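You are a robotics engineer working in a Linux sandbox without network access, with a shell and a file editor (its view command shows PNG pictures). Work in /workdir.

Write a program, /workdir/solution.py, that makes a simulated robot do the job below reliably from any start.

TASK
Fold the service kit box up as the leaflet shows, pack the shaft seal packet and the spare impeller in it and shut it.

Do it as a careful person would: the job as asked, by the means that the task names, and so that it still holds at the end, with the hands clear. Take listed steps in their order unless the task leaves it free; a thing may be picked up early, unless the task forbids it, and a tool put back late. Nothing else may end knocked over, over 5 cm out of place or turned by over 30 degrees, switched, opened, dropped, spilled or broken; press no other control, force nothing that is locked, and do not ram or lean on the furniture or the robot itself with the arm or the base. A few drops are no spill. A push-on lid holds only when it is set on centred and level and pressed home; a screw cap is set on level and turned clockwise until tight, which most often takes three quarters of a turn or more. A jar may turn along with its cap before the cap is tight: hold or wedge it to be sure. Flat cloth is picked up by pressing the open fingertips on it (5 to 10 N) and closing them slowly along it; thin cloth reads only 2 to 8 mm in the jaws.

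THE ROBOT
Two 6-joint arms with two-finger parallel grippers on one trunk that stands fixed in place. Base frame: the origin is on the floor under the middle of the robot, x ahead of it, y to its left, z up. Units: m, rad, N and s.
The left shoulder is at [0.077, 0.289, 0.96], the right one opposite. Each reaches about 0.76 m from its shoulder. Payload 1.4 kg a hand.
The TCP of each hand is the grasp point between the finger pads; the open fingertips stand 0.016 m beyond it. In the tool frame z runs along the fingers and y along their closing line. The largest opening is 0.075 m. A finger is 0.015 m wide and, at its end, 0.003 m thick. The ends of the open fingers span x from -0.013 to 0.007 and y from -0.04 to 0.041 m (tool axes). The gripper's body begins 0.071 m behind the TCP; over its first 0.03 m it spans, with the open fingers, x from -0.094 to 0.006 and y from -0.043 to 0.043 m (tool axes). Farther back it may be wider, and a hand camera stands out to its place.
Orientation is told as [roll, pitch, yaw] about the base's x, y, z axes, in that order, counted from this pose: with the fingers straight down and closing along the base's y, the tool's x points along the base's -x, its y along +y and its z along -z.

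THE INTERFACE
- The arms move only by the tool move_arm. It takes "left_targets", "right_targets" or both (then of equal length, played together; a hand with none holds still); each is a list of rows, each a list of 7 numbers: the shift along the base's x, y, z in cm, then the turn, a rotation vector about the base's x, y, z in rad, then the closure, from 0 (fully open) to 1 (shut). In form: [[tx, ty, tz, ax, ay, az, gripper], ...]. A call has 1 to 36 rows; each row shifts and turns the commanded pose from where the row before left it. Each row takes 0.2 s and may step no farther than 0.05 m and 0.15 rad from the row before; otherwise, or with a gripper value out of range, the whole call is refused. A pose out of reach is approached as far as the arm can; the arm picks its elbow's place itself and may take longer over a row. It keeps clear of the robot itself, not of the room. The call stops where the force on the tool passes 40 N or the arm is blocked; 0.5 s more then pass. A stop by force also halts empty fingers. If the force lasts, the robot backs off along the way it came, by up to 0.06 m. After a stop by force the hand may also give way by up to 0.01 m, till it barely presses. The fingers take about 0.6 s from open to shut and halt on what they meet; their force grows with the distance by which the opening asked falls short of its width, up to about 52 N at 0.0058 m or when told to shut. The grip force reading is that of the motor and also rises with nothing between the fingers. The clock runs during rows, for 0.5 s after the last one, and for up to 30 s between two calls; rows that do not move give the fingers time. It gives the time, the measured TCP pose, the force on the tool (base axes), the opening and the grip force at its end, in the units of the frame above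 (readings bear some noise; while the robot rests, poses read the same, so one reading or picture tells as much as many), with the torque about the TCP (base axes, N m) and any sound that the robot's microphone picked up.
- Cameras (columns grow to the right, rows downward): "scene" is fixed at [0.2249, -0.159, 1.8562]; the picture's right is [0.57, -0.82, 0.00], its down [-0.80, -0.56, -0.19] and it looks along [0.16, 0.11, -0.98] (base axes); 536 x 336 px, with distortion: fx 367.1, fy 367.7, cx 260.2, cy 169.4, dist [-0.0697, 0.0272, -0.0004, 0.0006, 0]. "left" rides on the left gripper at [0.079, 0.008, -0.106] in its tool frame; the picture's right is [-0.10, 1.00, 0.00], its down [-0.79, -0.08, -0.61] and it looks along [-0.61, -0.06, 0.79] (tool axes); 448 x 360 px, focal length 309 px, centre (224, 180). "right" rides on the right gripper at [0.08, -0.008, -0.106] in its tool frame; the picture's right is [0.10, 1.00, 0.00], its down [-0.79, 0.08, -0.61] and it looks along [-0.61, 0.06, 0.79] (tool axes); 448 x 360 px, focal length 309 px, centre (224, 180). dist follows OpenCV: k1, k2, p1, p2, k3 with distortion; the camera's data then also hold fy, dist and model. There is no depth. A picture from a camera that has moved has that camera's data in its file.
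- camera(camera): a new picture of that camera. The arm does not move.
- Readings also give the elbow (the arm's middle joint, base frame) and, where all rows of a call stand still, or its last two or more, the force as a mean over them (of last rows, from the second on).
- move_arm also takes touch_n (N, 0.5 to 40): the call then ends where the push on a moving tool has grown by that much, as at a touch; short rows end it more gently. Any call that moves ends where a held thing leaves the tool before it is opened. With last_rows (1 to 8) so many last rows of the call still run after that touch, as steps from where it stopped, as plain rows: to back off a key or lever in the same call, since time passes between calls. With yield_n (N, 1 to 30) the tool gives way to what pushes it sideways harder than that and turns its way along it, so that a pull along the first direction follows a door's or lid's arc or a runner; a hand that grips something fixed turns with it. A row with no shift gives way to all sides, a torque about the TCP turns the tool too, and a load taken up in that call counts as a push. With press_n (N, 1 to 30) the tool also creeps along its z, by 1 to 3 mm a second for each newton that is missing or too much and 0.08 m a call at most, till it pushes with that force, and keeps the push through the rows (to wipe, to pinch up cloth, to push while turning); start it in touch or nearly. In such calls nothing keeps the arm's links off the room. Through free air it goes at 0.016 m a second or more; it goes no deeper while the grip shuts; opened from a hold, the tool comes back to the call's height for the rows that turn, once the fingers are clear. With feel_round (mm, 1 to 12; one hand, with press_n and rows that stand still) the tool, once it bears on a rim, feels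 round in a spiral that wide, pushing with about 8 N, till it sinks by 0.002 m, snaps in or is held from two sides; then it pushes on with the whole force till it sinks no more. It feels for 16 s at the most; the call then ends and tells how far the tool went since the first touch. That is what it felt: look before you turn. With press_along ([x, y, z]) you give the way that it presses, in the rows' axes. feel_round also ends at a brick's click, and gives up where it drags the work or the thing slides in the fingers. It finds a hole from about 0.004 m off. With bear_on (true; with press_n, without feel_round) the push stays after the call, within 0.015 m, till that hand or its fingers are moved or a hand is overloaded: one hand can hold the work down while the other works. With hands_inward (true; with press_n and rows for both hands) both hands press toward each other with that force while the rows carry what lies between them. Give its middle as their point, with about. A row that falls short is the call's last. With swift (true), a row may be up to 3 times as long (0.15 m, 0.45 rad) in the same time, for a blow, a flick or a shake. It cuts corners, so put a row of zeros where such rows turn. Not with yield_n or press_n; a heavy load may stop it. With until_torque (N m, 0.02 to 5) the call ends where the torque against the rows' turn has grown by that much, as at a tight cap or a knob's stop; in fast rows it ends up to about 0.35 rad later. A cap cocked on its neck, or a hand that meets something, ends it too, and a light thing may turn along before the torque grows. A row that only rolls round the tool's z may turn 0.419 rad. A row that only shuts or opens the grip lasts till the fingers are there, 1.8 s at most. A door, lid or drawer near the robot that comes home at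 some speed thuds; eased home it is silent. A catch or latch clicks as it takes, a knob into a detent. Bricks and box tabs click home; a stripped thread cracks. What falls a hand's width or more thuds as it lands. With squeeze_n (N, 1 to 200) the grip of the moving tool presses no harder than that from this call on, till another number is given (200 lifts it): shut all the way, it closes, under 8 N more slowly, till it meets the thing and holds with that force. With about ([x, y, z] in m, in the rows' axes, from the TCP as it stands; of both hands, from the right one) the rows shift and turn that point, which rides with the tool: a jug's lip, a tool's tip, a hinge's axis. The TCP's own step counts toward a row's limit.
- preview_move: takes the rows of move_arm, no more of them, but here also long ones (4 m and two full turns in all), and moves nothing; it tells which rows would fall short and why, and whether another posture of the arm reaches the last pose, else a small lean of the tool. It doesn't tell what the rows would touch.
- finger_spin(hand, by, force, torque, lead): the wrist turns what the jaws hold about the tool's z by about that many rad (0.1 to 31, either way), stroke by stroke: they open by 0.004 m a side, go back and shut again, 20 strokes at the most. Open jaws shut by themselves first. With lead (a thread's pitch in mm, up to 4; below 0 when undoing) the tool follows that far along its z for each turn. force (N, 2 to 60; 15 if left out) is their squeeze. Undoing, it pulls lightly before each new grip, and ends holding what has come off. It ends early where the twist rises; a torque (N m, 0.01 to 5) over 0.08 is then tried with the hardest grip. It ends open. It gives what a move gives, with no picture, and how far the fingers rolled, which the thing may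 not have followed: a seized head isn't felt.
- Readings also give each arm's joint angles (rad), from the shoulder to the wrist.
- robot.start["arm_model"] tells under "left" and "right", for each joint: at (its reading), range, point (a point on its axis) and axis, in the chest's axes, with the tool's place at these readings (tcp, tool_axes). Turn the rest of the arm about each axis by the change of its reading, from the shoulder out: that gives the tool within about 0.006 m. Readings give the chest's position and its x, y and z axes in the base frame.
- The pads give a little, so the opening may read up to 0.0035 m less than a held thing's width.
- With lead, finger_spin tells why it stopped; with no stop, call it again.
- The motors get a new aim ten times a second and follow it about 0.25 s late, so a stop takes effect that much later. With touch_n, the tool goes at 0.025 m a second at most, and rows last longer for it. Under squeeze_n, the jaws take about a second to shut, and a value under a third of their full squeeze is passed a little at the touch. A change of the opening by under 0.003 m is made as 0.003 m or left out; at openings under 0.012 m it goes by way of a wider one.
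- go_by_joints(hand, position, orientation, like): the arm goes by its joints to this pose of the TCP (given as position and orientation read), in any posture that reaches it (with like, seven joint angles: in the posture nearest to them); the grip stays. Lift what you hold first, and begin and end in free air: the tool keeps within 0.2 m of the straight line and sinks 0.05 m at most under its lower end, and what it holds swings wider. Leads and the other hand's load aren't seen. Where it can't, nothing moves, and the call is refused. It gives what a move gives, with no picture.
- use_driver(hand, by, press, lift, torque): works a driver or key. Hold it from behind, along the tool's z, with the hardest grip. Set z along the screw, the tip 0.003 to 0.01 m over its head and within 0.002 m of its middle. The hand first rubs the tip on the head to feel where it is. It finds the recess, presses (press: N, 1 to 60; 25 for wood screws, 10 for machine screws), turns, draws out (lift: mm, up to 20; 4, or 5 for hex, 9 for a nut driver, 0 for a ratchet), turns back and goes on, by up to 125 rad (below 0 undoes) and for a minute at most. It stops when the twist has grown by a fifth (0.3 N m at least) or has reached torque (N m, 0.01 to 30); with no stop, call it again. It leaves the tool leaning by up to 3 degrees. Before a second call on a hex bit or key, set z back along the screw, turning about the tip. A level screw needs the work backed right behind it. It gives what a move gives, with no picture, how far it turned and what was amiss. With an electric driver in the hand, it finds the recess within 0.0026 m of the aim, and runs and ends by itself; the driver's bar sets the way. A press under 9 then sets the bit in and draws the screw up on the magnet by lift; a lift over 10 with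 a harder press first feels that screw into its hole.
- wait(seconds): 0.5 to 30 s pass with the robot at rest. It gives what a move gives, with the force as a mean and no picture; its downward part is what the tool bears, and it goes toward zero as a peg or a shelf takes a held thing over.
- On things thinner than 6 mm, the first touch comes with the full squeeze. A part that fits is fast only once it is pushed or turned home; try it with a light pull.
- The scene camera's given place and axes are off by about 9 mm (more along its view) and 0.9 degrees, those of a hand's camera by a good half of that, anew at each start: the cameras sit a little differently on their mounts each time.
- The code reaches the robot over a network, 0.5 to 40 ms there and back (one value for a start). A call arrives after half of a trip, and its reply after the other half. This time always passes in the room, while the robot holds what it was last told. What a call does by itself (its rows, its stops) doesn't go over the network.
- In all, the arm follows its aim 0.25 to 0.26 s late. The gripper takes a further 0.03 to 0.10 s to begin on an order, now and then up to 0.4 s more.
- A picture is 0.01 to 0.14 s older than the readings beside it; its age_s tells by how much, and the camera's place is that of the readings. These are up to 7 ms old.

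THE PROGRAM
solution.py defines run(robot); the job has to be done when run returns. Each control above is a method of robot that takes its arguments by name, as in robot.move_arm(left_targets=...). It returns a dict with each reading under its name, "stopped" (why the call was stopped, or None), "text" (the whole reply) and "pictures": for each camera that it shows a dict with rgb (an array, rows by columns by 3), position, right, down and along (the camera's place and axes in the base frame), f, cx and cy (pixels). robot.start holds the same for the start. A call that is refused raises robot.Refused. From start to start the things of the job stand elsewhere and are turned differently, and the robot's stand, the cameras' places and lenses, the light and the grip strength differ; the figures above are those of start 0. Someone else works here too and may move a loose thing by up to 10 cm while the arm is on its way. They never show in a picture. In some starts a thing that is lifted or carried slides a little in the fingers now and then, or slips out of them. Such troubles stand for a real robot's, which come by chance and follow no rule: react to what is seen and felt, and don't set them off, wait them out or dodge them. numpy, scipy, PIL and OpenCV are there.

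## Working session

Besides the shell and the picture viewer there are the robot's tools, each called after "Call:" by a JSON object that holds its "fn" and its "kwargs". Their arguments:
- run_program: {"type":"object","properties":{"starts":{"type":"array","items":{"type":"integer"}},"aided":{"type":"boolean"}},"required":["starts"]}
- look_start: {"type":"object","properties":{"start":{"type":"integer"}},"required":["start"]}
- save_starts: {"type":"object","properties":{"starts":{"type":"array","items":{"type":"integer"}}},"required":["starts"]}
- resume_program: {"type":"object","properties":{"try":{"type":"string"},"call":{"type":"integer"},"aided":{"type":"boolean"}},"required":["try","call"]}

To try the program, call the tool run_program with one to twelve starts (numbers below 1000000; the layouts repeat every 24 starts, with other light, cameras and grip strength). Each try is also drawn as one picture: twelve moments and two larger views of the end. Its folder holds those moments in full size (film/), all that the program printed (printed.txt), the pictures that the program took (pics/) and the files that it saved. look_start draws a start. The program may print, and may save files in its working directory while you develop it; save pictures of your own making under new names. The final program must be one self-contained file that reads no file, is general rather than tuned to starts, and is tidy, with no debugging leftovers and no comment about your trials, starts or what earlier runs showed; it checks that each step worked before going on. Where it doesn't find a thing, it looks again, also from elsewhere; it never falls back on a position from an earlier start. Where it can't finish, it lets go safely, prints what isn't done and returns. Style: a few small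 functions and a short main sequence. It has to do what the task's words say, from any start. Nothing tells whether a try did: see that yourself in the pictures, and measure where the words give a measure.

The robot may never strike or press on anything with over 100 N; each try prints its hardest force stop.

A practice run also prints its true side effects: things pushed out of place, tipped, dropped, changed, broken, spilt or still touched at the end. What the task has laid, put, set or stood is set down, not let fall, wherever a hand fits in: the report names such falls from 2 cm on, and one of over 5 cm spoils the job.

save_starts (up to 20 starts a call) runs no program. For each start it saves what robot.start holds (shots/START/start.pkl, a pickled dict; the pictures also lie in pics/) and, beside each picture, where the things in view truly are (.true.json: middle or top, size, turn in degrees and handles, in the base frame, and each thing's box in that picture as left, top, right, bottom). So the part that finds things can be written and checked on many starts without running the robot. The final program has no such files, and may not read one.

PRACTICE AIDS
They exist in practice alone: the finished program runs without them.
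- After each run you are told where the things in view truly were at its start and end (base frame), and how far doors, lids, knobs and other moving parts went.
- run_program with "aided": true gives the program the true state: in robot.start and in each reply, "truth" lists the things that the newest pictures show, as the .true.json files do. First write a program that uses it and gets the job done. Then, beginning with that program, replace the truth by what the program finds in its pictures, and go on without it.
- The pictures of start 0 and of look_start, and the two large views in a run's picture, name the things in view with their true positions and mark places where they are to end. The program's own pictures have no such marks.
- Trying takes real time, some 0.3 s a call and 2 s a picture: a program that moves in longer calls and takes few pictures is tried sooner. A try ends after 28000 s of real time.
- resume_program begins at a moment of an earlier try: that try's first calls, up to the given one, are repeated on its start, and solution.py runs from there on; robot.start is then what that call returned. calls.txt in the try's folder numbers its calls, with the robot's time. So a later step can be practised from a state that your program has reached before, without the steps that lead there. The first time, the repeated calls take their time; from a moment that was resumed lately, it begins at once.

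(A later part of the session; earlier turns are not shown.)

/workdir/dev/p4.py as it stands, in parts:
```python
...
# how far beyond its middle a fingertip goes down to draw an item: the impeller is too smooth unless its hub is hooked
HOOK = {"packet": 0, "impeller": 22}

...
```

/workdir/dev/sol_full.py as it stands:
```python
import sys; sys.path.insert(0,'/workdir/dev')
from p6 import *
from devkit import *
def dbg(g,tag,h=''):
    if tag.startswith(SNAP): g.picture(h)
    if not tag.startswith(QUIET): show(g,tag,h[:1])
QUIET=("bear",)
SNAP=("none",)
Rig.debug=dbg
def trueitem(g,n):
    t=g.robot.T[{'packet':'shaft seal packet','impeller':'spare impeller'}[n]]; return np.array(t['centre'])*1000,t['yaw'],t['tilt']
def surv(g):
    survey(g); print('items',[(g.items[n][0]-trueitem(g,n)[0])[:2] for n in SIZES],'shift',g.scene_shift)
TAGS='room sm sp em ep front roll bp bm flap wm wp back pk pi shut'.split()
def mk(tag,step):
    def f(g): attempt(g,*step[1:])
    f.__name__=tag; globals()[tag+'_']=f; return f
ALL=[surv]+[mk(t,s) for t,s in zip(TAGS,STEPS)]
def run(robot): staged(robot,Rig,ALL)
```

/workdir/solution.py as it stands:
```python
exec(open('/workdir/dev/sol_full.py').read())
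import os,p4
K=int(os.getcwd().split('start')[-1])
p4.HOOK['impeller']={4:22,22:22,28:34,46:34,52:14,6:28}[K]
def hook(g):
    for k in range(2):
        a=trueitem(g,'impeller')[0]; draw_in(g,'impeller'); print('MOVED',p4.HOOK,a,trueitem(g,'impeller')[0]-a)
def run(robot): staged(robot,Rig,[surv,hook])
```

Call:
{"fn": "run_program", "kwargs": {"starts": [4,22,28,46,52,6], "aided": true}}

```text
start 4: the program ran to its end; ended at 82 s after 42 calls; force stops 0; side effects: none; picture: runs/120_start4/film.png
truly, at the start (base frame, m): service kit box middle [0.439, 0.086, 0.741], turned 70.0 degrees; shaft seal packet middle [0.528, -0.173, 0.749], turned 122.0 degrees; service kit box inside top [0.437, 0.086, 0.743], turned 70.0 degrees; spare impeller middle [0.729, -0.173, 0.748], turned -75.0 degrees; service kit box back wall middle [0.342, 0.121, 0.741], turned to -0.0 degrees (shut 90.0, open 0.0); service kit box right back ear middle [0.381, 0.227, 0.741], turned to 0.0 degrees (shut 90.0, open 0.0); service kit box right lid wing middle [0.281, 0.252, 0.741], turned to 0.0 degrees (shut 90.0, open 0.0); service kit box lid middle [0.25, 0.154, 0.741], turned to -0.0 degrees (shut 90.0, open 0.0); service kit box right side middle [0.477, 0.192, 0.741], turned to -0.0 degrees (shut 90.0, open 0.0); service kit box left back ear middle [0.304, 0.014, 0.741], turned to 0.0 degrees (shut 90.0, open 0.0); service kit box left lid wing middle [0.212, 0.059, 0.741], turned to 0.0 degrees (shut 90.0, open 0.0); service kit box lid flap middle [0.162, 0.186, 0.741], turned to -0.0 degrees (shut 90.0, open 0.0); service kit box left side middle [0.4, -0.021, 0.741], turned to -0.0 degrees (shut 90.0, open 0.0); service kit box front wall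 middle [0.536, 0.05, 0.741], turned to -0.0 degrees (shut 90.0, open 0.0); service kit box right front ear middle [0.574, 0.157, 0.741], turned to -0.0 degrees (shut 90.0, open 0.0); service kit box wall top middle [0.564, 0.04, 0.741], turned to -0.0 degrees (shut 90.0, open 0.0)
truly, at the end (base frame, m): service kit box middle [0.439, 0.086, 0.741], turned 70.0 degrees; shaft seal packet middle [0.528, -0.173, 0.749], turned 122.0 degrees; service kit box inside top [0.437, 0.086, 0.743], turned 70.0 degrees; spare impeller middle [0.574, -0.233, 0.748], turned -76.0 degrees; service kit box right lid wing middle [0.281, 0.252, 0.741], turned to 0.0 degrees (shut 90.0, open 0.0); service kit box right back ear middle [0.381, 0.227, 0.741], turned to 0.0 degrees (shut 90.0, open 0.0); service kit box lid flap middle [0.162, 0.186, 0.741], turned to -0.0 degrees (shut 90.0, open 0.0); service kit box lid middle [0.25, 0.154, 0.741], turned to -0.0 degrees (shut 90.0, open 0.0); service kit box back wall middle [0.342, 0.121, 0.741], turned to -0.0 degrees (shut 90.0, open 0.0); service kit box left side middle [0.4, -0.021, 0.741], turned to -0.0 degrees (shut 90.0, open 0.0); service kit box right side middle [0.477, 0.192, 0.741], turned to -0.0 degrees (shut 90.0, open 0.0); service kit box left front ear middle [0.497, -0.056, 0.741], turned to -0.0 degrees (shut 90.0, open 0.0); service kit box left back ear middle [0.304, 0.014, 0.741], turned to 0.0 degrees (shut 90.0, open 0.0); service kit box left lid wing middle [0.212, 0.059, 0.741], turned to 0.0 degrees (shut 90.0, open 0.0); leaflet middle [0.651, 0.378, 0.873], turned -28.0 degrees
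truly, parts that move: service kit box back wall turns from 90 (shut) to 0 (open) degrees: -0 at the start, -0 to -0 on the way, -0 at the end; service kit box right back ear turns from 90 (shut) to 0 (open) degrees: 0 at the start, 0 to 0 on the way, 0 at the end; service kit box right lid wing turns from 90 (shut) to 0 (open) degrees: 0 at the start, 0 to 0 on the way, 0 at the end; service kit box lid turns from 90 (shut) to 0 (open) degrees: -0 at the start, -0 to -0 on the way, -0 at the end; service kit box right side turns from 90 (shut) to 0 (open) degrees: -0 at the start, -0 to -0 on the way, -0 at the end; service kit box left back ear turns from 90 (shut) to 0 (open) degrees: 0 at the start, 0 to 0 on the way, 0 at the end; service kit box left lid wing turns from 90 (shut) to 0 (open) degrees: 0 at the start, 0 to 0 on the way, 0 at the end; service kit box lid flap turns from 90 (shut) to 0 (open) degrees: -0 at the start, -0 to -0 on the way, -0 at the end

start 22: the program ran to its end; ended at 78 s after 43 calls; force stops 0; side effects: none; picture: runs/120_start22/film.png
truly, at the start (base frame, m): service kit box middle [0.37, 0.162, 0.741], turned 77.0 degrees; shaft seal packet middle [0.499, -0.041, 0.749], turned 20.0 degrees; service kit box inside top [0.368, 0.162, 0.743], turned 77.0 degrees; spare impeller middle [0.662, -0.001, 0.748], turned -176.0 degrees; service kit box back wall middle [0.269, 0.185, 0.741], turned to -0.0 degrees (shut 90.0, open 0.0); service kit box right side middle [0.395, 0.272, 0.741], turned to -0.0 degrees (shut 90.0, open 0.0); service kit box left side middle [0.344, 0.051, 0.741], turned to 0.0 degrees (shut 90.0, open 0.0); service kit box front wall middle [0.47, 0.138, 0.741],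 turned to -0.0 degrees (shut 90.0, open 0.0); service kit box right back ear middle [0.295, 0.295, 0.741], turned to 0.0 degrees (shut 90.0, open 0.0); service kit box left back ear middle [0.244, 0.074, 0.741], turned to 0.0 degrees (shut 90.0, open 0.0); service kit box wall top middle [0.499, 0.132, 0.741], turned to -0.0 degrees (shut 90.0, open 0.0); service kit box right front ear middle [0.495, 0.249, 0.741], turned to -0.0 degrees (shut 90.0, open 0.0); service kit box left front ear middle [0.444, 0.028, 0.741], turned to -0.0 degrees (shut 90.0, open 0.0); service kit box lid middle [0.173, 0.206, 0.741], turned to -0.0 degrees (shut 90.0, open 0.0); service kit box inner wall middle [0.528, 0.125, 0.741], turned to -0.0 degrees (shut 90.0, open 0.0); service kit box right lid wing middle [0.193, 0.307, 0.741], turned to 0.0 degrees (shut 90.0, open 0.0)
truly, at the end (base frame, m): service kit box middle [0.37, 0.162, 0.741], turned 77.0 degrees; shaft seal packet middle [0.499, -0.041, 0.749], turned 20.0 degrees; service kit box inside top [0.368, 0.162, 0.743], turned 77.0 degrees; spare impeller middle [0.58, -0.037, 0.748], turned -176.0 degrees; service kit box right lid wing middle [0.193, 0.307, 0.741], turned to 0.0 degrees (shut 90.0, open 0.0); service kit box right back ear middle [0.295, 0.295, 0.741], turned to 0.0 degrees (shut 90.0, open 0.0); service kit box right side middle [0.395, 0.272, 0.741], turned to -0.0 degrees (shut 90.0, open 0.0); service kit box lid middle [0.173, 0.206, 0.741], turned to -0.0 degrees (shut 90.0, open 0.0); service kit box back wall middle [0.269, 0.185, 0.741], turned to -0.0 degrees (shut 90.0, open 0.0); leaflet middle [0.555, 0.493, 0.873], turned -32.0 degrees; service kit box right front ear middle [0.495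, 0.249, 0.741], turned to -0.0 degrees (shut 90.0, open 0.0); service kit box left lid wing middle [0.147, 0.108, 0.741], turned to 0.0 degrees (shut 90.0, open 0.0); service kit box left back ear middle [0.244, 0.074, 0.741], turned to 0.0 degrees (shut 90.0, open 0.0); service kit box front wall middle [0.47, 0.138, 0.741], turned to -0.0 degrees (shut 90.0, open 0.0); service kit box left side middle [0.344, 0.051, 0.741], turned to 0.0 degrees (shut 90.0, open 0.0); service kit box left front ear middle [0.444, 0.028, 0.741], turned to -0.0 degrees (shut 90.0, open 0.0)
truly, parts that move: service kit box back wall turns from 90 (shut) to 0 (open) degrees: -0 at the start, -0 to -0 on the way, -0 at the end; service kit box right side turns from 90 (shut) to 0 (open) degrees: -0 at the start, -0 to -0 on the way, -0 at the end; service kit box left side turns from 90 (shut) to 0 (open) degrees: 0 at the start, 0 to 0 on the way, 0 at the end; service kit box front wall turns from 90 (shut) to 0 (open) degrees: -0 at the start, -0 to -0 on the way, -0 at the end; service kit box right back ear turns from 90 (shut) to 0 (open) degrees: 0 at the start, 0 to 0 on the way, 0 at the end; service kit box left back ear turns from 90 (shut) to 0 (open) degrees: 0 at the start, 0 to 0 on the way, 0 at the end; service kit box wall top turns from 90 (shut) to 0 (open) degrees: -0 at the start, -0 to -0 on the way, -0 at the end; service kit box right front ear turns from 90 (shut) to 0 (open) degrees: -0 at the start, -0 to -0 on the way, -0 at the end

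start 28: the program ran to its end; ended at 68 s after 37 calls; force stops 0; side effects: none; picture: runs/120_start28/film.png
truly, at the start (base frame, m): service kit box middle [0.439, 0.086, 0.741], turned 70.0 degrees; shaft seal packet middle [0.528, -0.173, 0.749], turned 122.0 degrees; service kit box inside top [0.437, 0.086, 0.743], turned 70.0 degrees; spare impeller middle [0.729, -0.173, 0.748], turned -75.0 degrees; service kit box right lid wing middle [0.281, 0.252, 0.741], turned to 0.0 degrees (shut 90.0, open 0.0); service kit box right back ear middle [0.381, 0.227, 0.741], turned to 0.0 degrees (shut 90.0, open 0.0); service kit box lid flap middle [0.162, 0.186, 0.741], turned to -0.0 degrees (shut 90.0, open 0.0); service kit box lid middle [0.25, 0.154, 0.741], turned to -0.0 degrees (shut 90.0, open 0.0); service kit box right side middle [0.477, 0.192, 0.741], turned to -0.0 degrees (shut 90.0, open 0.0); leaflet middle [0.651, 0.378, 0.873], turned -28.0 degrees; service kit box back wall middle [0.342, 0.121, 0.741], turned to -0.0 degrees (shut 90.0, open 0.0)
truly, at the end (base frame, m): service kit box middle [0.439, 0.086, 0.741], turned 70.0 degrees; shaft seal packet middle [0.528, -0.173, 0.749], turned 122.0 degrees; service kit box inside top [0.437, 0.086, 0.743], turned 70.0 degrees; spare impeller middle [0.643, -0.187, 0.748], turned -71.0 degrees; service kit box right lid wing middle [0.281, 0.252, 0.741], turned to 0.0 degrees (shut 90.0, open 0.0); service kit box right back ear middle [0.381, 0.227, 0.741], turned to 0.0 degrees (shut 90.0, open 0.0); service kit box lid flap middle [0.162, 0.186, 0.741], turned to -0.0 degrees (shut 90.0, open 0.0); service kit box lid middle [0.25, 0.154, 0.741], turned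 to -0.0 degrees (shut 90.0, open 0.0); service kit box back wall middle [0.342, 0.121, 0.741], turned to -0.0 degrees (shut 90.0, open 0.0); service kit box left side middle [0.4, -0.021, 0.741], turned to -0.0 degrees (shut 90.0, open 0.0); service kit box right side middle [0.477, 0.192, 0.741], turned to -0.0 degrees (shut 90.0, open 0.0); service kit box left front ear middle [0.497, -0.056, 0.741], turned to -0.0 degrees (shut 90.0, open 0.0); service kit box left back ear middle [0.304, 0.014, 0.741], turned to 0.0 degrees (shut 90.0, open 0.0); service kit box left lid wing middle [0.212, 0.059, 0.741], turned to 0.0 degrees (shut 90.0, open 0.0); leaflet middle [0.651, 0.378, 0.873], turned -28.0 degrees
truly, parts that move: service kit box right lid wing turns from 90 (shut) to 0 (open) degrees: 0 at the start, 0 to 0 on the way, 0 at the end; service kit box right back ear turns from 90 (shut) to 0 (open) degrees: 0 at the start, 0 to 0 on the way, 0 at the end; service kit box lid flap turns from 90 (shut) to 0 (open) degrees: -0 at the start, -0 to -0 on the way, -0 at the end; service kit box lid turns from 90 (shut) to 0 (open) degrees: -0 at the start, -0 to -0 on the way, -0 at the end; service kit box right side turns from 90 (shut) to 0 (open) degrees: -0 at the start, -0 to -0 on the way, -0 at the end; service kit box back wall turns from 90 (shut) to 0 (open) degrees: -0 at the start, -0 to -0 on the way, -0 at the end; service kit box left lid wing turns from 90 (shut) to 0 (open) degrees: 0 at the start, 0 to 0 on the way, 0 at the end; service kit box left side turns from 90 (shut) to 0 (open) degrees: -0 at the start, -0 to -0 on the way, -0 at the end

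start 46: the program ran to its end; ended at 82 s after 42 calls; force stops 0; side effects: none; picture: runs/120_start46/film.png
truly, at the start (base frame, m): service kit box middle [0.37, 0.162, 0.741], turned 77.0 degrees; shaft seal packet middle [0.499, -0.041, 0.749], turned 20.0 degrees; service kit box inside top [0.368, 0.162, 0.743], turned 77.0 degrees; spare impeller middle [0.662, -0.001, 0.748], turned -176.0 degrees; service kit box back wall middle [0.269, 0.185, 0.741], turned to -0.0 degrees (shut 90.0, open 0.0); service kit box right side middle [0.395, 0.272, 0.741], turned to -0.0 degrees (shut 90.0, open 0.0); service kit box right back ear middle [0.295, 0.295, 0.741], turned to 0.0 degrees (shut 90.0, open 0.0); service kit box front wall middle [0.47, 0.138, 0.741], turned to -0.0 degrees (shut 90.0, open 0.0); service kit box left side middle [0.344, 0.051, 0.741], turned to 0.0 degrees (shut 90.0, open 0.0); service kit box left back ear middle [0.244, 0.074, 0.741], turned to 0.0 degrees (shut 90.0, open 0.0); service kit box right front ear middle [0.495, 0.249, 0.741], turned to -0.0 degrees (shut 90.0, open 0.0); service kit box lid middle [0.173, 0.206, 0.741], turned to -0.0 degrees (shut 90.0, open 0.0); service kit box wall top middle [0.499, 0.132, 0.741], turned to -0.0 degrees (shut 90.0, open 0.0); service kit box right lid wing middle [0.193, 0.307, 0.741], turned to 0.0 degrees (shut 90.0, open 0.0); service kit box left front ear middle [0.444, 0.028, 0.741], turned to -0.0 degrees (shut 90.0, open 0.0); service kit box inner wall middle [0.528, 0.125, 0.741], turned to -0.0 degrees (shut 90.0, open 0.0)
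truly, at the end (base frame, m): service kit box middle [0.37, 0.162, 0.741], turned 77.0 degrees; shaft seal packet middle [0.499, -0.041, 0.749], turned 20.0 degrees; service kit box inside top [0.368, 0.162, 0.743], turned 77.0 degrees; spare impeller middle [0.575, 0.001, 0.748], turned -176.0 degrees; service kit box right lid wing middle [0.193, 0.307, 0.741], turned to 0.0 degrees (shut 90.0, open 0.0); service kit box right back ear middle [0.295, 0.295, 0.741], turned to 0.0 degrees (shut 90.0, open 0.0); service kit box right side middle [0.395, 0.272, 0.741], turned to -0.0 degrees (shut 90.0, open 0.0); service kit box lid middle [0.173, 0.206, 0.741], turned to -0.0 degrees (shut 90.0, open 0.0); service kit box back wall middle [0.269, 0.185, 0.741], turned to -0.0 degrees (shut 90.0, open 0.0); leaflet middle [0.555, 0.493, 0.873], turned -32.0 degrees; service kit box right front ear middle [0.495, 0.249, 0.741], turned to -0.0 degrees (shut 90.0, open 0.0); service kit box left lid wing middle [0.147, 0.108, 0.741], turned to 0.0 degrees (shut 90.0, open 0.0); service kit box left back ear middle [0.244, 0.074, 0.741], turned to 0.0 degrees (shut 90.0, open 0.0); service kit box front wall middle [0.47, 0.138, 0.741], turned to -0.0 degrees (shut 90.0, open 0.0); service kit box left side middle [0.344, 0.051, 0.741], turned to 0.0 degrees (shut 90.0, open 0.0); service kit box left front ear middle [0.444, 0.028, 0.741], turned to -0.0 degrees (shut 90.0, open 0.0)
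truly, parts that move: service kit box back wall turns from 90 (shut) to 0 (open) degrees: -0 at the start, -0 to -0 on the way, -0 at the end; service kit box right side turns from 90 (shut) to 0 (open) degrees: -0 at the start, -0 to -0 on the way, -0 at the end; service kit box right back ear turns from 90 (shut) to 0 (open) degrees: 0 at the start, 0 to 0 on the way, 0 at the end; service kit box front wall turns from 90 (shut) to 0 (open) degrees: -0 at the start, -0 to -0 on the way, -0 at the end; service kit box left side turns from 90 (shut) to 0 (open) degrees: 0 at the start, 0 to 0 on the way, 0 at the end; service kit box left back ear turns from 90 (shut) to 0 (open) degrees: 0 at the start, 0 to 0 on the way, 0 at the end; service kit box right front ear turns from 90 (shut) to 0 (open) degrees: -0 at the start, -0 to -0 on the way, -0 at the end; service kit box lid turns from 90 (shut) to 0 (open) degrees: -0 at the start, -0 to -0 on the way, -0 at the end

start 52: the program ran to its end; ended at 85 s after 42 calls; force stops 0; side effects: none; picture: runs/120_start52/film.png
truly, at the start (base frame, m): service kit box middle [0.439, 0.086, 0.741], turned 70.0 degrees; shaft seal packet middle [0.528, -0.173, 0.749], turned 122.0 degrees; service kit box inside top [0.437, 0.086, 0.743], turned 70.0 degrees; spare impeller middle [0.729, -0.173, 0.748], turned -75.0 degrees; service kit box back wall middle [0.342, 0.121, 0.741], turned to -0.0 degrees (shut 90.0, open 0.0); service kit box lid middle [0.25, 0.154, 0.741], turned to -0.0 degrees (shut 90.0, open 0.0); service kit box right lid wing middle [0.281, 0.252, 0.741], turned to 0.0 degrees (shut 90.0, open 0.0); service kit box right back ear middle [0.381, 0.227, 0.741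], turned to 0.0 degrees (shut 90.0, open 0.0); service kit box left lid wing middle [0.212, 0.059, 0.741], turned to 0.0 degrees (shut 90.0, open 0.0); service kit box left back ear middle [0.304, 0.014, 0.741], turned to 0.0 degrees (shut 90.0, open 0.0); service kit box lid flap middle [0.162, 0.186, 0.741], turned to -0.0 degrees (shut 90.0, open 0.0); service kit box right side middle [0.477, 0.192, 0.741], turned to -0.0 degrees (shut 90.0, open 0.0); service kit box left side middle [0.4, -0.021, 0.741], turned to -0.0 degrees (shut 90.0, open 0.0); service kit box front wall middle [0.536, 0.05, 0.741], turned to -0.0 degrees (shut 90.0, open 0.0); service kit box right front ear middle [0.574, 0.157, 0.741], turned to -0.0 degrees (shut 90.0, open 0.0); service kit box left front ear middle [0.497, -0.056, 0.741], turned to -0.0 degrees (shut 90.0, open 0.0)
truly, at the end (base frame, m): service kit box middle [0.439, 0.086, 0.741], turned 70.0 degrees; shaft seal packet middle [0.528, -0.173, 0.749], turned 122.0 degrees; service kit box inside top [0.437, 0.086, 0.743], turned 70.0 degrees; spare impeller middle [0.568, -0.237, 0.748], turned -74.0 degrees; service kit box right lid wing middle [0.281, 0.252, 0.741], turned to 0.0 degrees (shut 90.0, open 0.0); service kit box right back ear middle [0.381, 0.227, 0.741], turned to 0.0 degrees (shut 90.0, open 0.0); service kit box lid flap middle [0.162, 0.186, 0.741], turned to -0.0 degrees (shut 90.0, open 0.0); service kit box lid middle [0.25, 0.154, 0.741], turned to -0.0 degrees (shut 90.0, open 0.0); service kit box back wall middle [0.342, 0.121, 0.741], turned to -0.0 degrees (shut 90.0, open 0.0); service kit box left side middle [0.4, -0.021, 0.741], turned to -0.0 degrees (shut 90.0, open 0.0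); service kit box right side middle [0.477, 0.192, 0.741], turned to -0.0 degrees (shut 90.0, open 0.0); service kit box left front ear middle [0.497, -0.056, 0.741], turned to -0.0 degrees (shut 90.0, open 0.0); service kit box left back ear middle [0.304, 0.014, 0.741], turned to 0.0 degrees (shut 90.0, open 0.0); service kit box left lid wing middle [0.212, 0.059, 0.741], turned to 0.0 degrees (shut 90.0, open 0.0); leaflet middle [0.651, 0.378, 0.873], turned -28.0 degrees
truly, parts that move: service kit box back wall turns from 90 (shut) to 0 (open) degrees: -0 at the start, -0 to -0 on the way, -0 at the end; service kit box lid turns from 90 (shut) to 0 (open) degrees: -0 at the start, -0 to -0 on the way, -0 at the end; service kit box right lid wing turns from 90 (shut) to 0 (open) degrees: 0 at the start, 0 to 0 on the way, 0 at the end; service kit box right back ear turns from 90 (shut) to 0 (open) degrees: 0 at the start, 0 to 0 on the way, 0 at the end; service kit box left lid wing turns from 90 (shut) to 0 (open) degrees: 0 at the start, 0 to 0 on the way, 0 at the end; service kit box left back ear turns from 90 (shut) to 0 (open) degrees: 0 at the start, 0 to 0 on the way, 0 at the end; service kit box lid flap turns from 90 (shut) to 0 (open) degrees: -0 at the start, -0 to -0 on the way, -0 at the end; service kit box right side turns from 90 (shut) to 0 (open) degrees: -0 at the start, -0 to -0 on the way, -0 at the end

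start 6: the program ran to its end; ended at 82 s after 42 calls; force stops 0; side effects: none; picture: runs/120_start6/film.png
truly, at the start (base frame, m): service kit box middle [0.407, 0.17, 0.741], turned 81.0 degrees; shaft seal packet middle [0.666, 0.104, 0.749], turned -34.0 degrees; service kit box inside top [0.405, 0.17, 0.743], turned 81.0 degrees; spare impeller middle [0.67, -0.058, 0.748], turned 103.0 degrees; service kit box back wall middle [0.305, 0.185, 0.741], turned to -0.0 degrees (shut 90.0, open 0.0); service kit box right back ear middle [0.323, 0.297, 0.741], turned to 0.0 degrees (shut 90.0, open 0.0); service kit box right side middle [0.424, 0.282, 0.741], turned to -0.0 degrees (shut 90.0, open 0.0); service kit box lid middle [0.208, 0.2, 0.741], turned to -0.0 degrees (shut 90.0, open 0.0); service kit box left back ear middle [0.288, 0.074, 0.741], turned to 0.0 degrees (shut 90.0, open 0.0); service kit box right lid wing middle [0.22, 0.302, 0.741], turned to 0.0 degrees (shut 90.0, open 0.0); service kit box left side middle [0.39, 0.058, 0.741], turned to -0.0 degrees (shut 90.0, open 0.0); service kit box left lid wing middle [0.189, 0.1, 0.741], turned to 0.0 degrees (shut 90.0, open 0.0); service kit box front wall middle [0.509, 0.154, 0.741], turned to -0.0 degrees (shut 90.0, open 0.0); service kit box right front ear middle [0.525, 0.266, 0.741], turned to -0.0 degrees (shut 90.0, open 0.0); service kit box wall top middle [0.538, 0.149, 0.741], turned to -0.0 degrees (shut 90.0, open 0.0); service kit box left front ear middle [0.491, 0.042, 0.741], turned to -0.0 degrees (shut 90.0, open 0.0)
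truly, at the end (base frame, m): service kit box middle [0.407, 0.17, 0.741], turned 81.0 degrees; shaft seal packet middle [0.666, 0.104, 0.749], turned -34.0 degrees; service kit box inside top [0.405, 0.17, 0.743], turned 81.0 degrees; spare impeller middle [0.526, -0.11, 0.748], turned 103.0 degrees; service kit box right lid wing middle [0.22, 0.302, 0.741], turned to 0.0 degrees (shut 90.0, open 0.0); service kit box right back ear middle [0.323, 0.297, 0.741], turned to 0.0 degrees (shut 90.0, open 0.0); service kit box right side middle [0.424, 0.282, 0.741], turned to -0.0 degrees (shut 90.0, open 0.0); service kit box lid middle [0.208, 0.2, 0.741], turned to -0.0 degrees (shut 90.0, open 0.0); service kit box back wall middle [0.305, 0.185, 0.741], turned to -0.0 degrees (shut 90.0, open 0.0); service kit box right front ear middle [0.525, 0.266, 0.741], turned to -0.0 degrees (shut 90.0, open 0.0); service kit box left lid wing middle [0.189, 0.1, 0.741], turned to 0.0 degrees (shut 90.0, open 0.0); service kit box left back ear middle [0.288, 0.074, 0.741], turned to 0.0 degrees (shut 90.0, open 0.0); service kit box front wall middle [0.509, 0.154, 0.741], turned to -0.0 degrees (shut 90.0, open 0.0); service kit box left side middle [0.39, 0.058, 0.741], turned to -0.0 degrees (shut 90.0, open 0.0); service kit box wall top middle [0.538, 0.149, 0.741], turned to -0.0 degrees (shut 90.0, open 0.0)
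truly, parts that move: service kit box back wall turns from 90 (shut) to 0 (open) degrees: -0 at the start, -0 to -0 on the way, -0 at the end; service kit box right back ear turns from 90 (shut) to 0 (open) degrees: 0 at the start, 0 to 0 on the way, 0 at the end; service kit box right side turns from 90 (shut) to 0 (open) degrees: -0 at the start, -0 to -0 on the way, -0 at the end; service kit box lid turns from 90 (shut) to 0 (open) degrees: -0 at the start, -0 to -0 on the way, -0 at the end; service kit box left back ear turns from 90 (shut) to 0 (open) degrees: 0 at the start, 0 to 0 on the way, 0 at the end; service kit box right lid wing turns from 90 (shut) to 0 (open) degrees: 0 at the start, 0 to 0 on the way, 0 at the end; service kit box left side turns from 90 (shut) to 0 (open) degrees: -0 at the start, -0 to -0 on the way, -0 at the end; service kit box left lid wing turns from 90 (shut) to 0 (open) degrees: 0 at the start, 0 to 0 on the way, 0 at the end
```

```bash
cd /workdir; for d in runs/120_*; do echo $d; grep -E "^draw|MOVED|drawn|^see imp" $d/log.txt | cut -c1-120 | sed 's/ w[0-9.]* g.*//; s/{.packet.: 0, .impeller.: //' | tr '\n' '|'; echo; done
```

```text
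runs/120_start22
see impeller scene [677.  -9.] 0 0.79|draw impeller right -0.77 [-56.7  69.9   0. ] 56|see impeller right [669.7 -12.4] 0 0.68|40 drawn r:-140,-265,13 P-1,1,-4|see impeller scene [591.6 -44.9] 0 0.9|MOVED 22} [662.  -1. 748.] [-82. -36.   0.]|draw impeller right -5.27 [-129.4   12.6    0. ] 38|MOVED 22} [580. -37. 748.] [0. 0. 0.]|
runs/120_start28
see impeller scene [ 732.9 -171.5] 0 1.0|draw impeller right -0.86 [-46.3  77.2   0. ] 62|see impeller right [ 718.6 -175. ] 0 0.71|34 drawn r:-174,-302,14 P-1,1,-4|see impeller scene [ 646.1 -186.1] 0 1.0|MOVED 34} [ 729. -173.  748.] [-86. -14.   0.]|draw impeller right -2.85 [-43.8  24.1   0. ] 38|MOVED 34} [ 643. -187.  748.] [0. 0. 0.]|
runs/120_start4
see impeller scene [ 732.2 -178.8] 0 0.99|draw impeller right -0.68 [-92.7  91.2   0. ] 56|see impeller right [ 722.7 -175.5] 0 0.68|34 drawn r:-227,-284,14 P-0,0,-5|see impeller scene [ 620.2 -226.4] 0 1.0|MOVED 22} [ 729. -173.  748.] [-112.  -47.    0.]|draw impeller right -1.6 [-33.9  36.7   0. ] 38|see impeller right [ 611. -222.] 0 0.71|39 drawn r:-252,-250,15 P0,-0,-6|see impeller scene [ 577.5 -236.7] 0 1.0|MOVED 22} [ 617. -220.  748.] [-43. -13.   0.]|
runs/120_start46
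see impeller scene [678.   -4.8] 0 1.0|draw impeller right -1.32 [-31.7  38.7   0. ] 62|see impeller right [662.6  -5.9] 0 0.68|34 drawn r:-103,-298,12 P-1,1,-3|see impeller scene [632.3 -26.7] 0 1.0|MOVED 34} [662.  -1. 748.] [-46. -19.   0.]|draw impeller left -1.01 [17.6 46.8  0. ] 50|see impeller left [619.9 -23.8] 0 0.79|39 drawn l:-114,-261,15 P1,1,-3|see impeller scene [590.   -4.6] 0 1.0|MOVED 34} [616. -20. 748.] [-41.  21.   0.]|
runs/120_start52
see impeller scene [ 732.2 -175.5] 0 0.98|draw impeller right -0.58 [-93.6  90.3   0. ] 56|see impeller right [ 722.4 -178.8] 0 0.68|34 drawn r:-231,-275,14 P-1,1,-3|see impeller scene [ 617.4 -222.3] 0 1.0|MOVED 14} [ 729. -173.  748.] [-117.  -50.    0.]|draw impeller right -1.29 [-34.4  36.3   0. ] 38|see impeller right [ 605.8 -223.5] 0 0.71|39 drawn r:-255,-236,15 P-1,1,-3|see impeller scene [ 573.6 -233.7] 0 1.0|MOVED 14} [ 612. -223.  748.] [-44. -14.   0.]|
runs/120_start6
see impeller scene [662.1 -58. ] 0 1.0|draw impeller right 0.17 [-66.1 111.9   0. ] 50|see impeller right [653.3 -58.1] 0 0.69|34 drawn r:-242,-186,1 P-1,1,-2|see impeller scene [637.3 -66.7] 0 1.0|MOVED 28} [670. -58. 748.] [-26.  -9.   0.]|draw impeller right 0.28 [-66.7 111.6   0. ] 44|see impeller right [629.4 -66.1] 0 0.71|39 drawn r:-248,-174,16 P-1,1,-4|see impeller scene [ 518.2 -110.3] 0 1.0|MOVED 28} [644. -67. 748.] [-118.  -43.    0.]|
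```

```bash
cd /workdir; sed -i 's/HOOK = {"packet": 0, "impeller": 22}/HOOK = {"packet": 0, "impeller": 20}/' dev/p4.py; cp dev/sol_full.py solution.py; python dev/dry.py 119_start1_room sm sp em ep front roll bp bm flap wm wp back pk pi shut 2>&1 | grep -v "^bring\|^slide\|^peer" | cut -c1-130 | tail -50
```

```text
drag 2.7758297900886153 [   0.  160.    3.  -60. -160.    3.] 114.22679696087212
drag 2.805102100543595 [  60.  160.    3.  -60. -105.    3.] 123.98031406777002
right [ 1.2  0.8 31. ] (0, 0, 0, -28) hold [40.  20.   4.2] [-1.8  1.  -9.8] [-8.5  4.9  2.1]
  GAP 14
== sm 5.4 116 [ 520. -241.] [ 602. -325.]
left [ 1.2  0.7 17.7] (0, 180, 6, -28) hold [-20.   40.    6.5] [ 5.9 -0.  -8.1] [-8.1  0.  -5.9]
== sp 1.5 77 [ 520. -241.] [ 602. -325.]
right [ 0.8  0.9 96.8] (180, 6, 8) hold [ 40. 185.   3.] [  0.   0. -10.] [-10.   0.   0.]
== em 1.7 43 [ 520. -241.] [ 602. -325.]
right [ 0.8  1.  92.6] (0, 0, 8) hold [ 40. 205.   3.] [  0.   0. -10.] [-8.7  5.   0. ]
== ep 1.6 64 [ 520. -241.] [ 602. -325.]
right [ 1.2  0.7 40.6] (-12, 0, 6, -28) hold [ 0.  55.   6.5] [-0.  -5.9 -8.1] [ 0.   8.1 -5.9]
== front 1.3 64 [ 520. -241.] [ 602. -325.]
right [ 1.4  0.7 32.6] (0, 0, 6, 20) hold [-25.   55.    4.2] [-1.  -1.8 -9.8] [-4.9 -8.5  2.1]
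== roll 1.2 66 [ 520. -241.] [ 602. -325.]
left [ 0.6  0.6 42.5] (0, 18, 8) hold [-86.5  -9.6  26.5] [ 0.   6.4 -7.7] [-0.  -7.7 -6.4]
== bp 0.6 47 [ 520. -241.] [ 602. -325.]
right [ 0.7  1.  39.2] (180, 12, 8) hold [ 60. 235.   3.] [  0.   0. -10.] [-9.7  2.6  0. ]
== bm 1.7 44 [ 520. -241.] [ 602. -325.]
left [ 1.2  0.7 21.9] (0, 180, 6, -28) hold [-40.  165.    6.5] [ 4.2  4.2 -8.1] [-5.7 -5.7 -5.9]
== flap 1.2 50 [ 520. -241.] [ 602. -325.]
right [ 1.   0.9 38.7] (-20, 0, -6, -28) hold [ 80.  220.    4.2] [-1.5  1.5 -9.8] [-6.9  6.9  2.1]
== wm 2.9 94 [ 520. -241.] [ 602. -325.]
left [ 1.1  0.8 23.1] (-20, 180, 6, -28) hold [-30. 197.   3.] [ 1.7  0.  -9.8] [ -0. -10.  -0.]
  GAP 2
== wp 1.4 79 [ 520. -241.] [ 602. -325.]
left [ 0.7  0.2 65.3] (0, 180, -18) hold [-86.5  -9.6  26.5] [ 0.   6.4 -7.7] [-0.  -7.7 -6.4]
left 0.96 (0, 180, 0, -27)
== back 1.0 90 [ 520. -241.] [ 602. -325.]
carry packet right 1.05 [  58.9 -301.     2.1] [ 3.3 -0.9 -9.4] [33.5  3.   5.1] [-9.4  0.  -3.4]
carry packet right 1.05 [  58.9 -301.     2.1] [ 3.3 -0.9 -9.4] [33.5  3.   5.1] [-9.4  0.  -3.4]
== pk 0.4 22 [ 602. -325.]
carry impeller right 1.04 [ 128.2 -395.1    2.1] [ 3.3 -0.9 -9.4] [-38.5   3.    5.1] [-9.4  0.  -3.4]
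carry impeller right 1.04 [ 128.2 -395.1    2.1] [ 3.3 -0.9 -9.4] [-38.5   3.    5.1] [-9.4  0.  -3.4]
== pi 0.6 24
left 0.95 (0, 180, 0)
right 0.96 (0, 0, 0)
== shut 1.2 85
```

```bash
cd /workdir; cat solution.py; wc -l dev/p*.py | tail -30
```

```text
import sys; sys.path.insert(0,'/workdir/dev')
from p6 import *
from devkit import *
def dbg(g,tag,h=''):
    if tag.startswith(SNAP): g.picture(h)
    if not tag.startswith(QUIET): show(g,tag,h[:1])
QUIET=("bear",)
SNAP=("none",)
Rig.debug=dbg
def trueitem(g,n):
    t=g.robot.T[{'packet':'shaft seal packet','impeller':'spare impeller'}[n]]; return np.array(t['centre'])*1000,t['yaw'],t['tilt']
def surv(g):
    survey(g); print('items',[(g.items[n][0]-trueitem(g,n)[0])[:2] for n in SIZES],'shift',g.scene_shift)
TAGS='room sm sp em ep front roll bp bm flap wm wp back pk pi shut'.split()
def mk(tag,step):
    def f(g): attempt(g,*step[1:])
    f.__name__=tag; globals()[tag+'_']=f; return f
ALL=[surv]+[mk(t,s) for t,s in zip(TAGS,STEPS)]
def run(robot): staged(robot,Rig,ALL)
   539 dev/p1.py
   151 dev/p1b.py
   151 dev/p1b_119.py
   244 dev/p2.py
   706 dev/p3.py
   485 dev/p3_071.py
   531 dev/p3_073.py
   694 dev/p3_119.py
   237 dev/p3_old.py
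   309 dev/p3_pinch.py
   236 dev/p3_pump.py
   280 dev/p3_two.py
   287 dev/p4.py
   249 dev/p4_119.py
   186 dev/p5.py
   231 dev/p6.py
   232 dev/p6_119.py
    73 dev/plan.py
  5821 total
```

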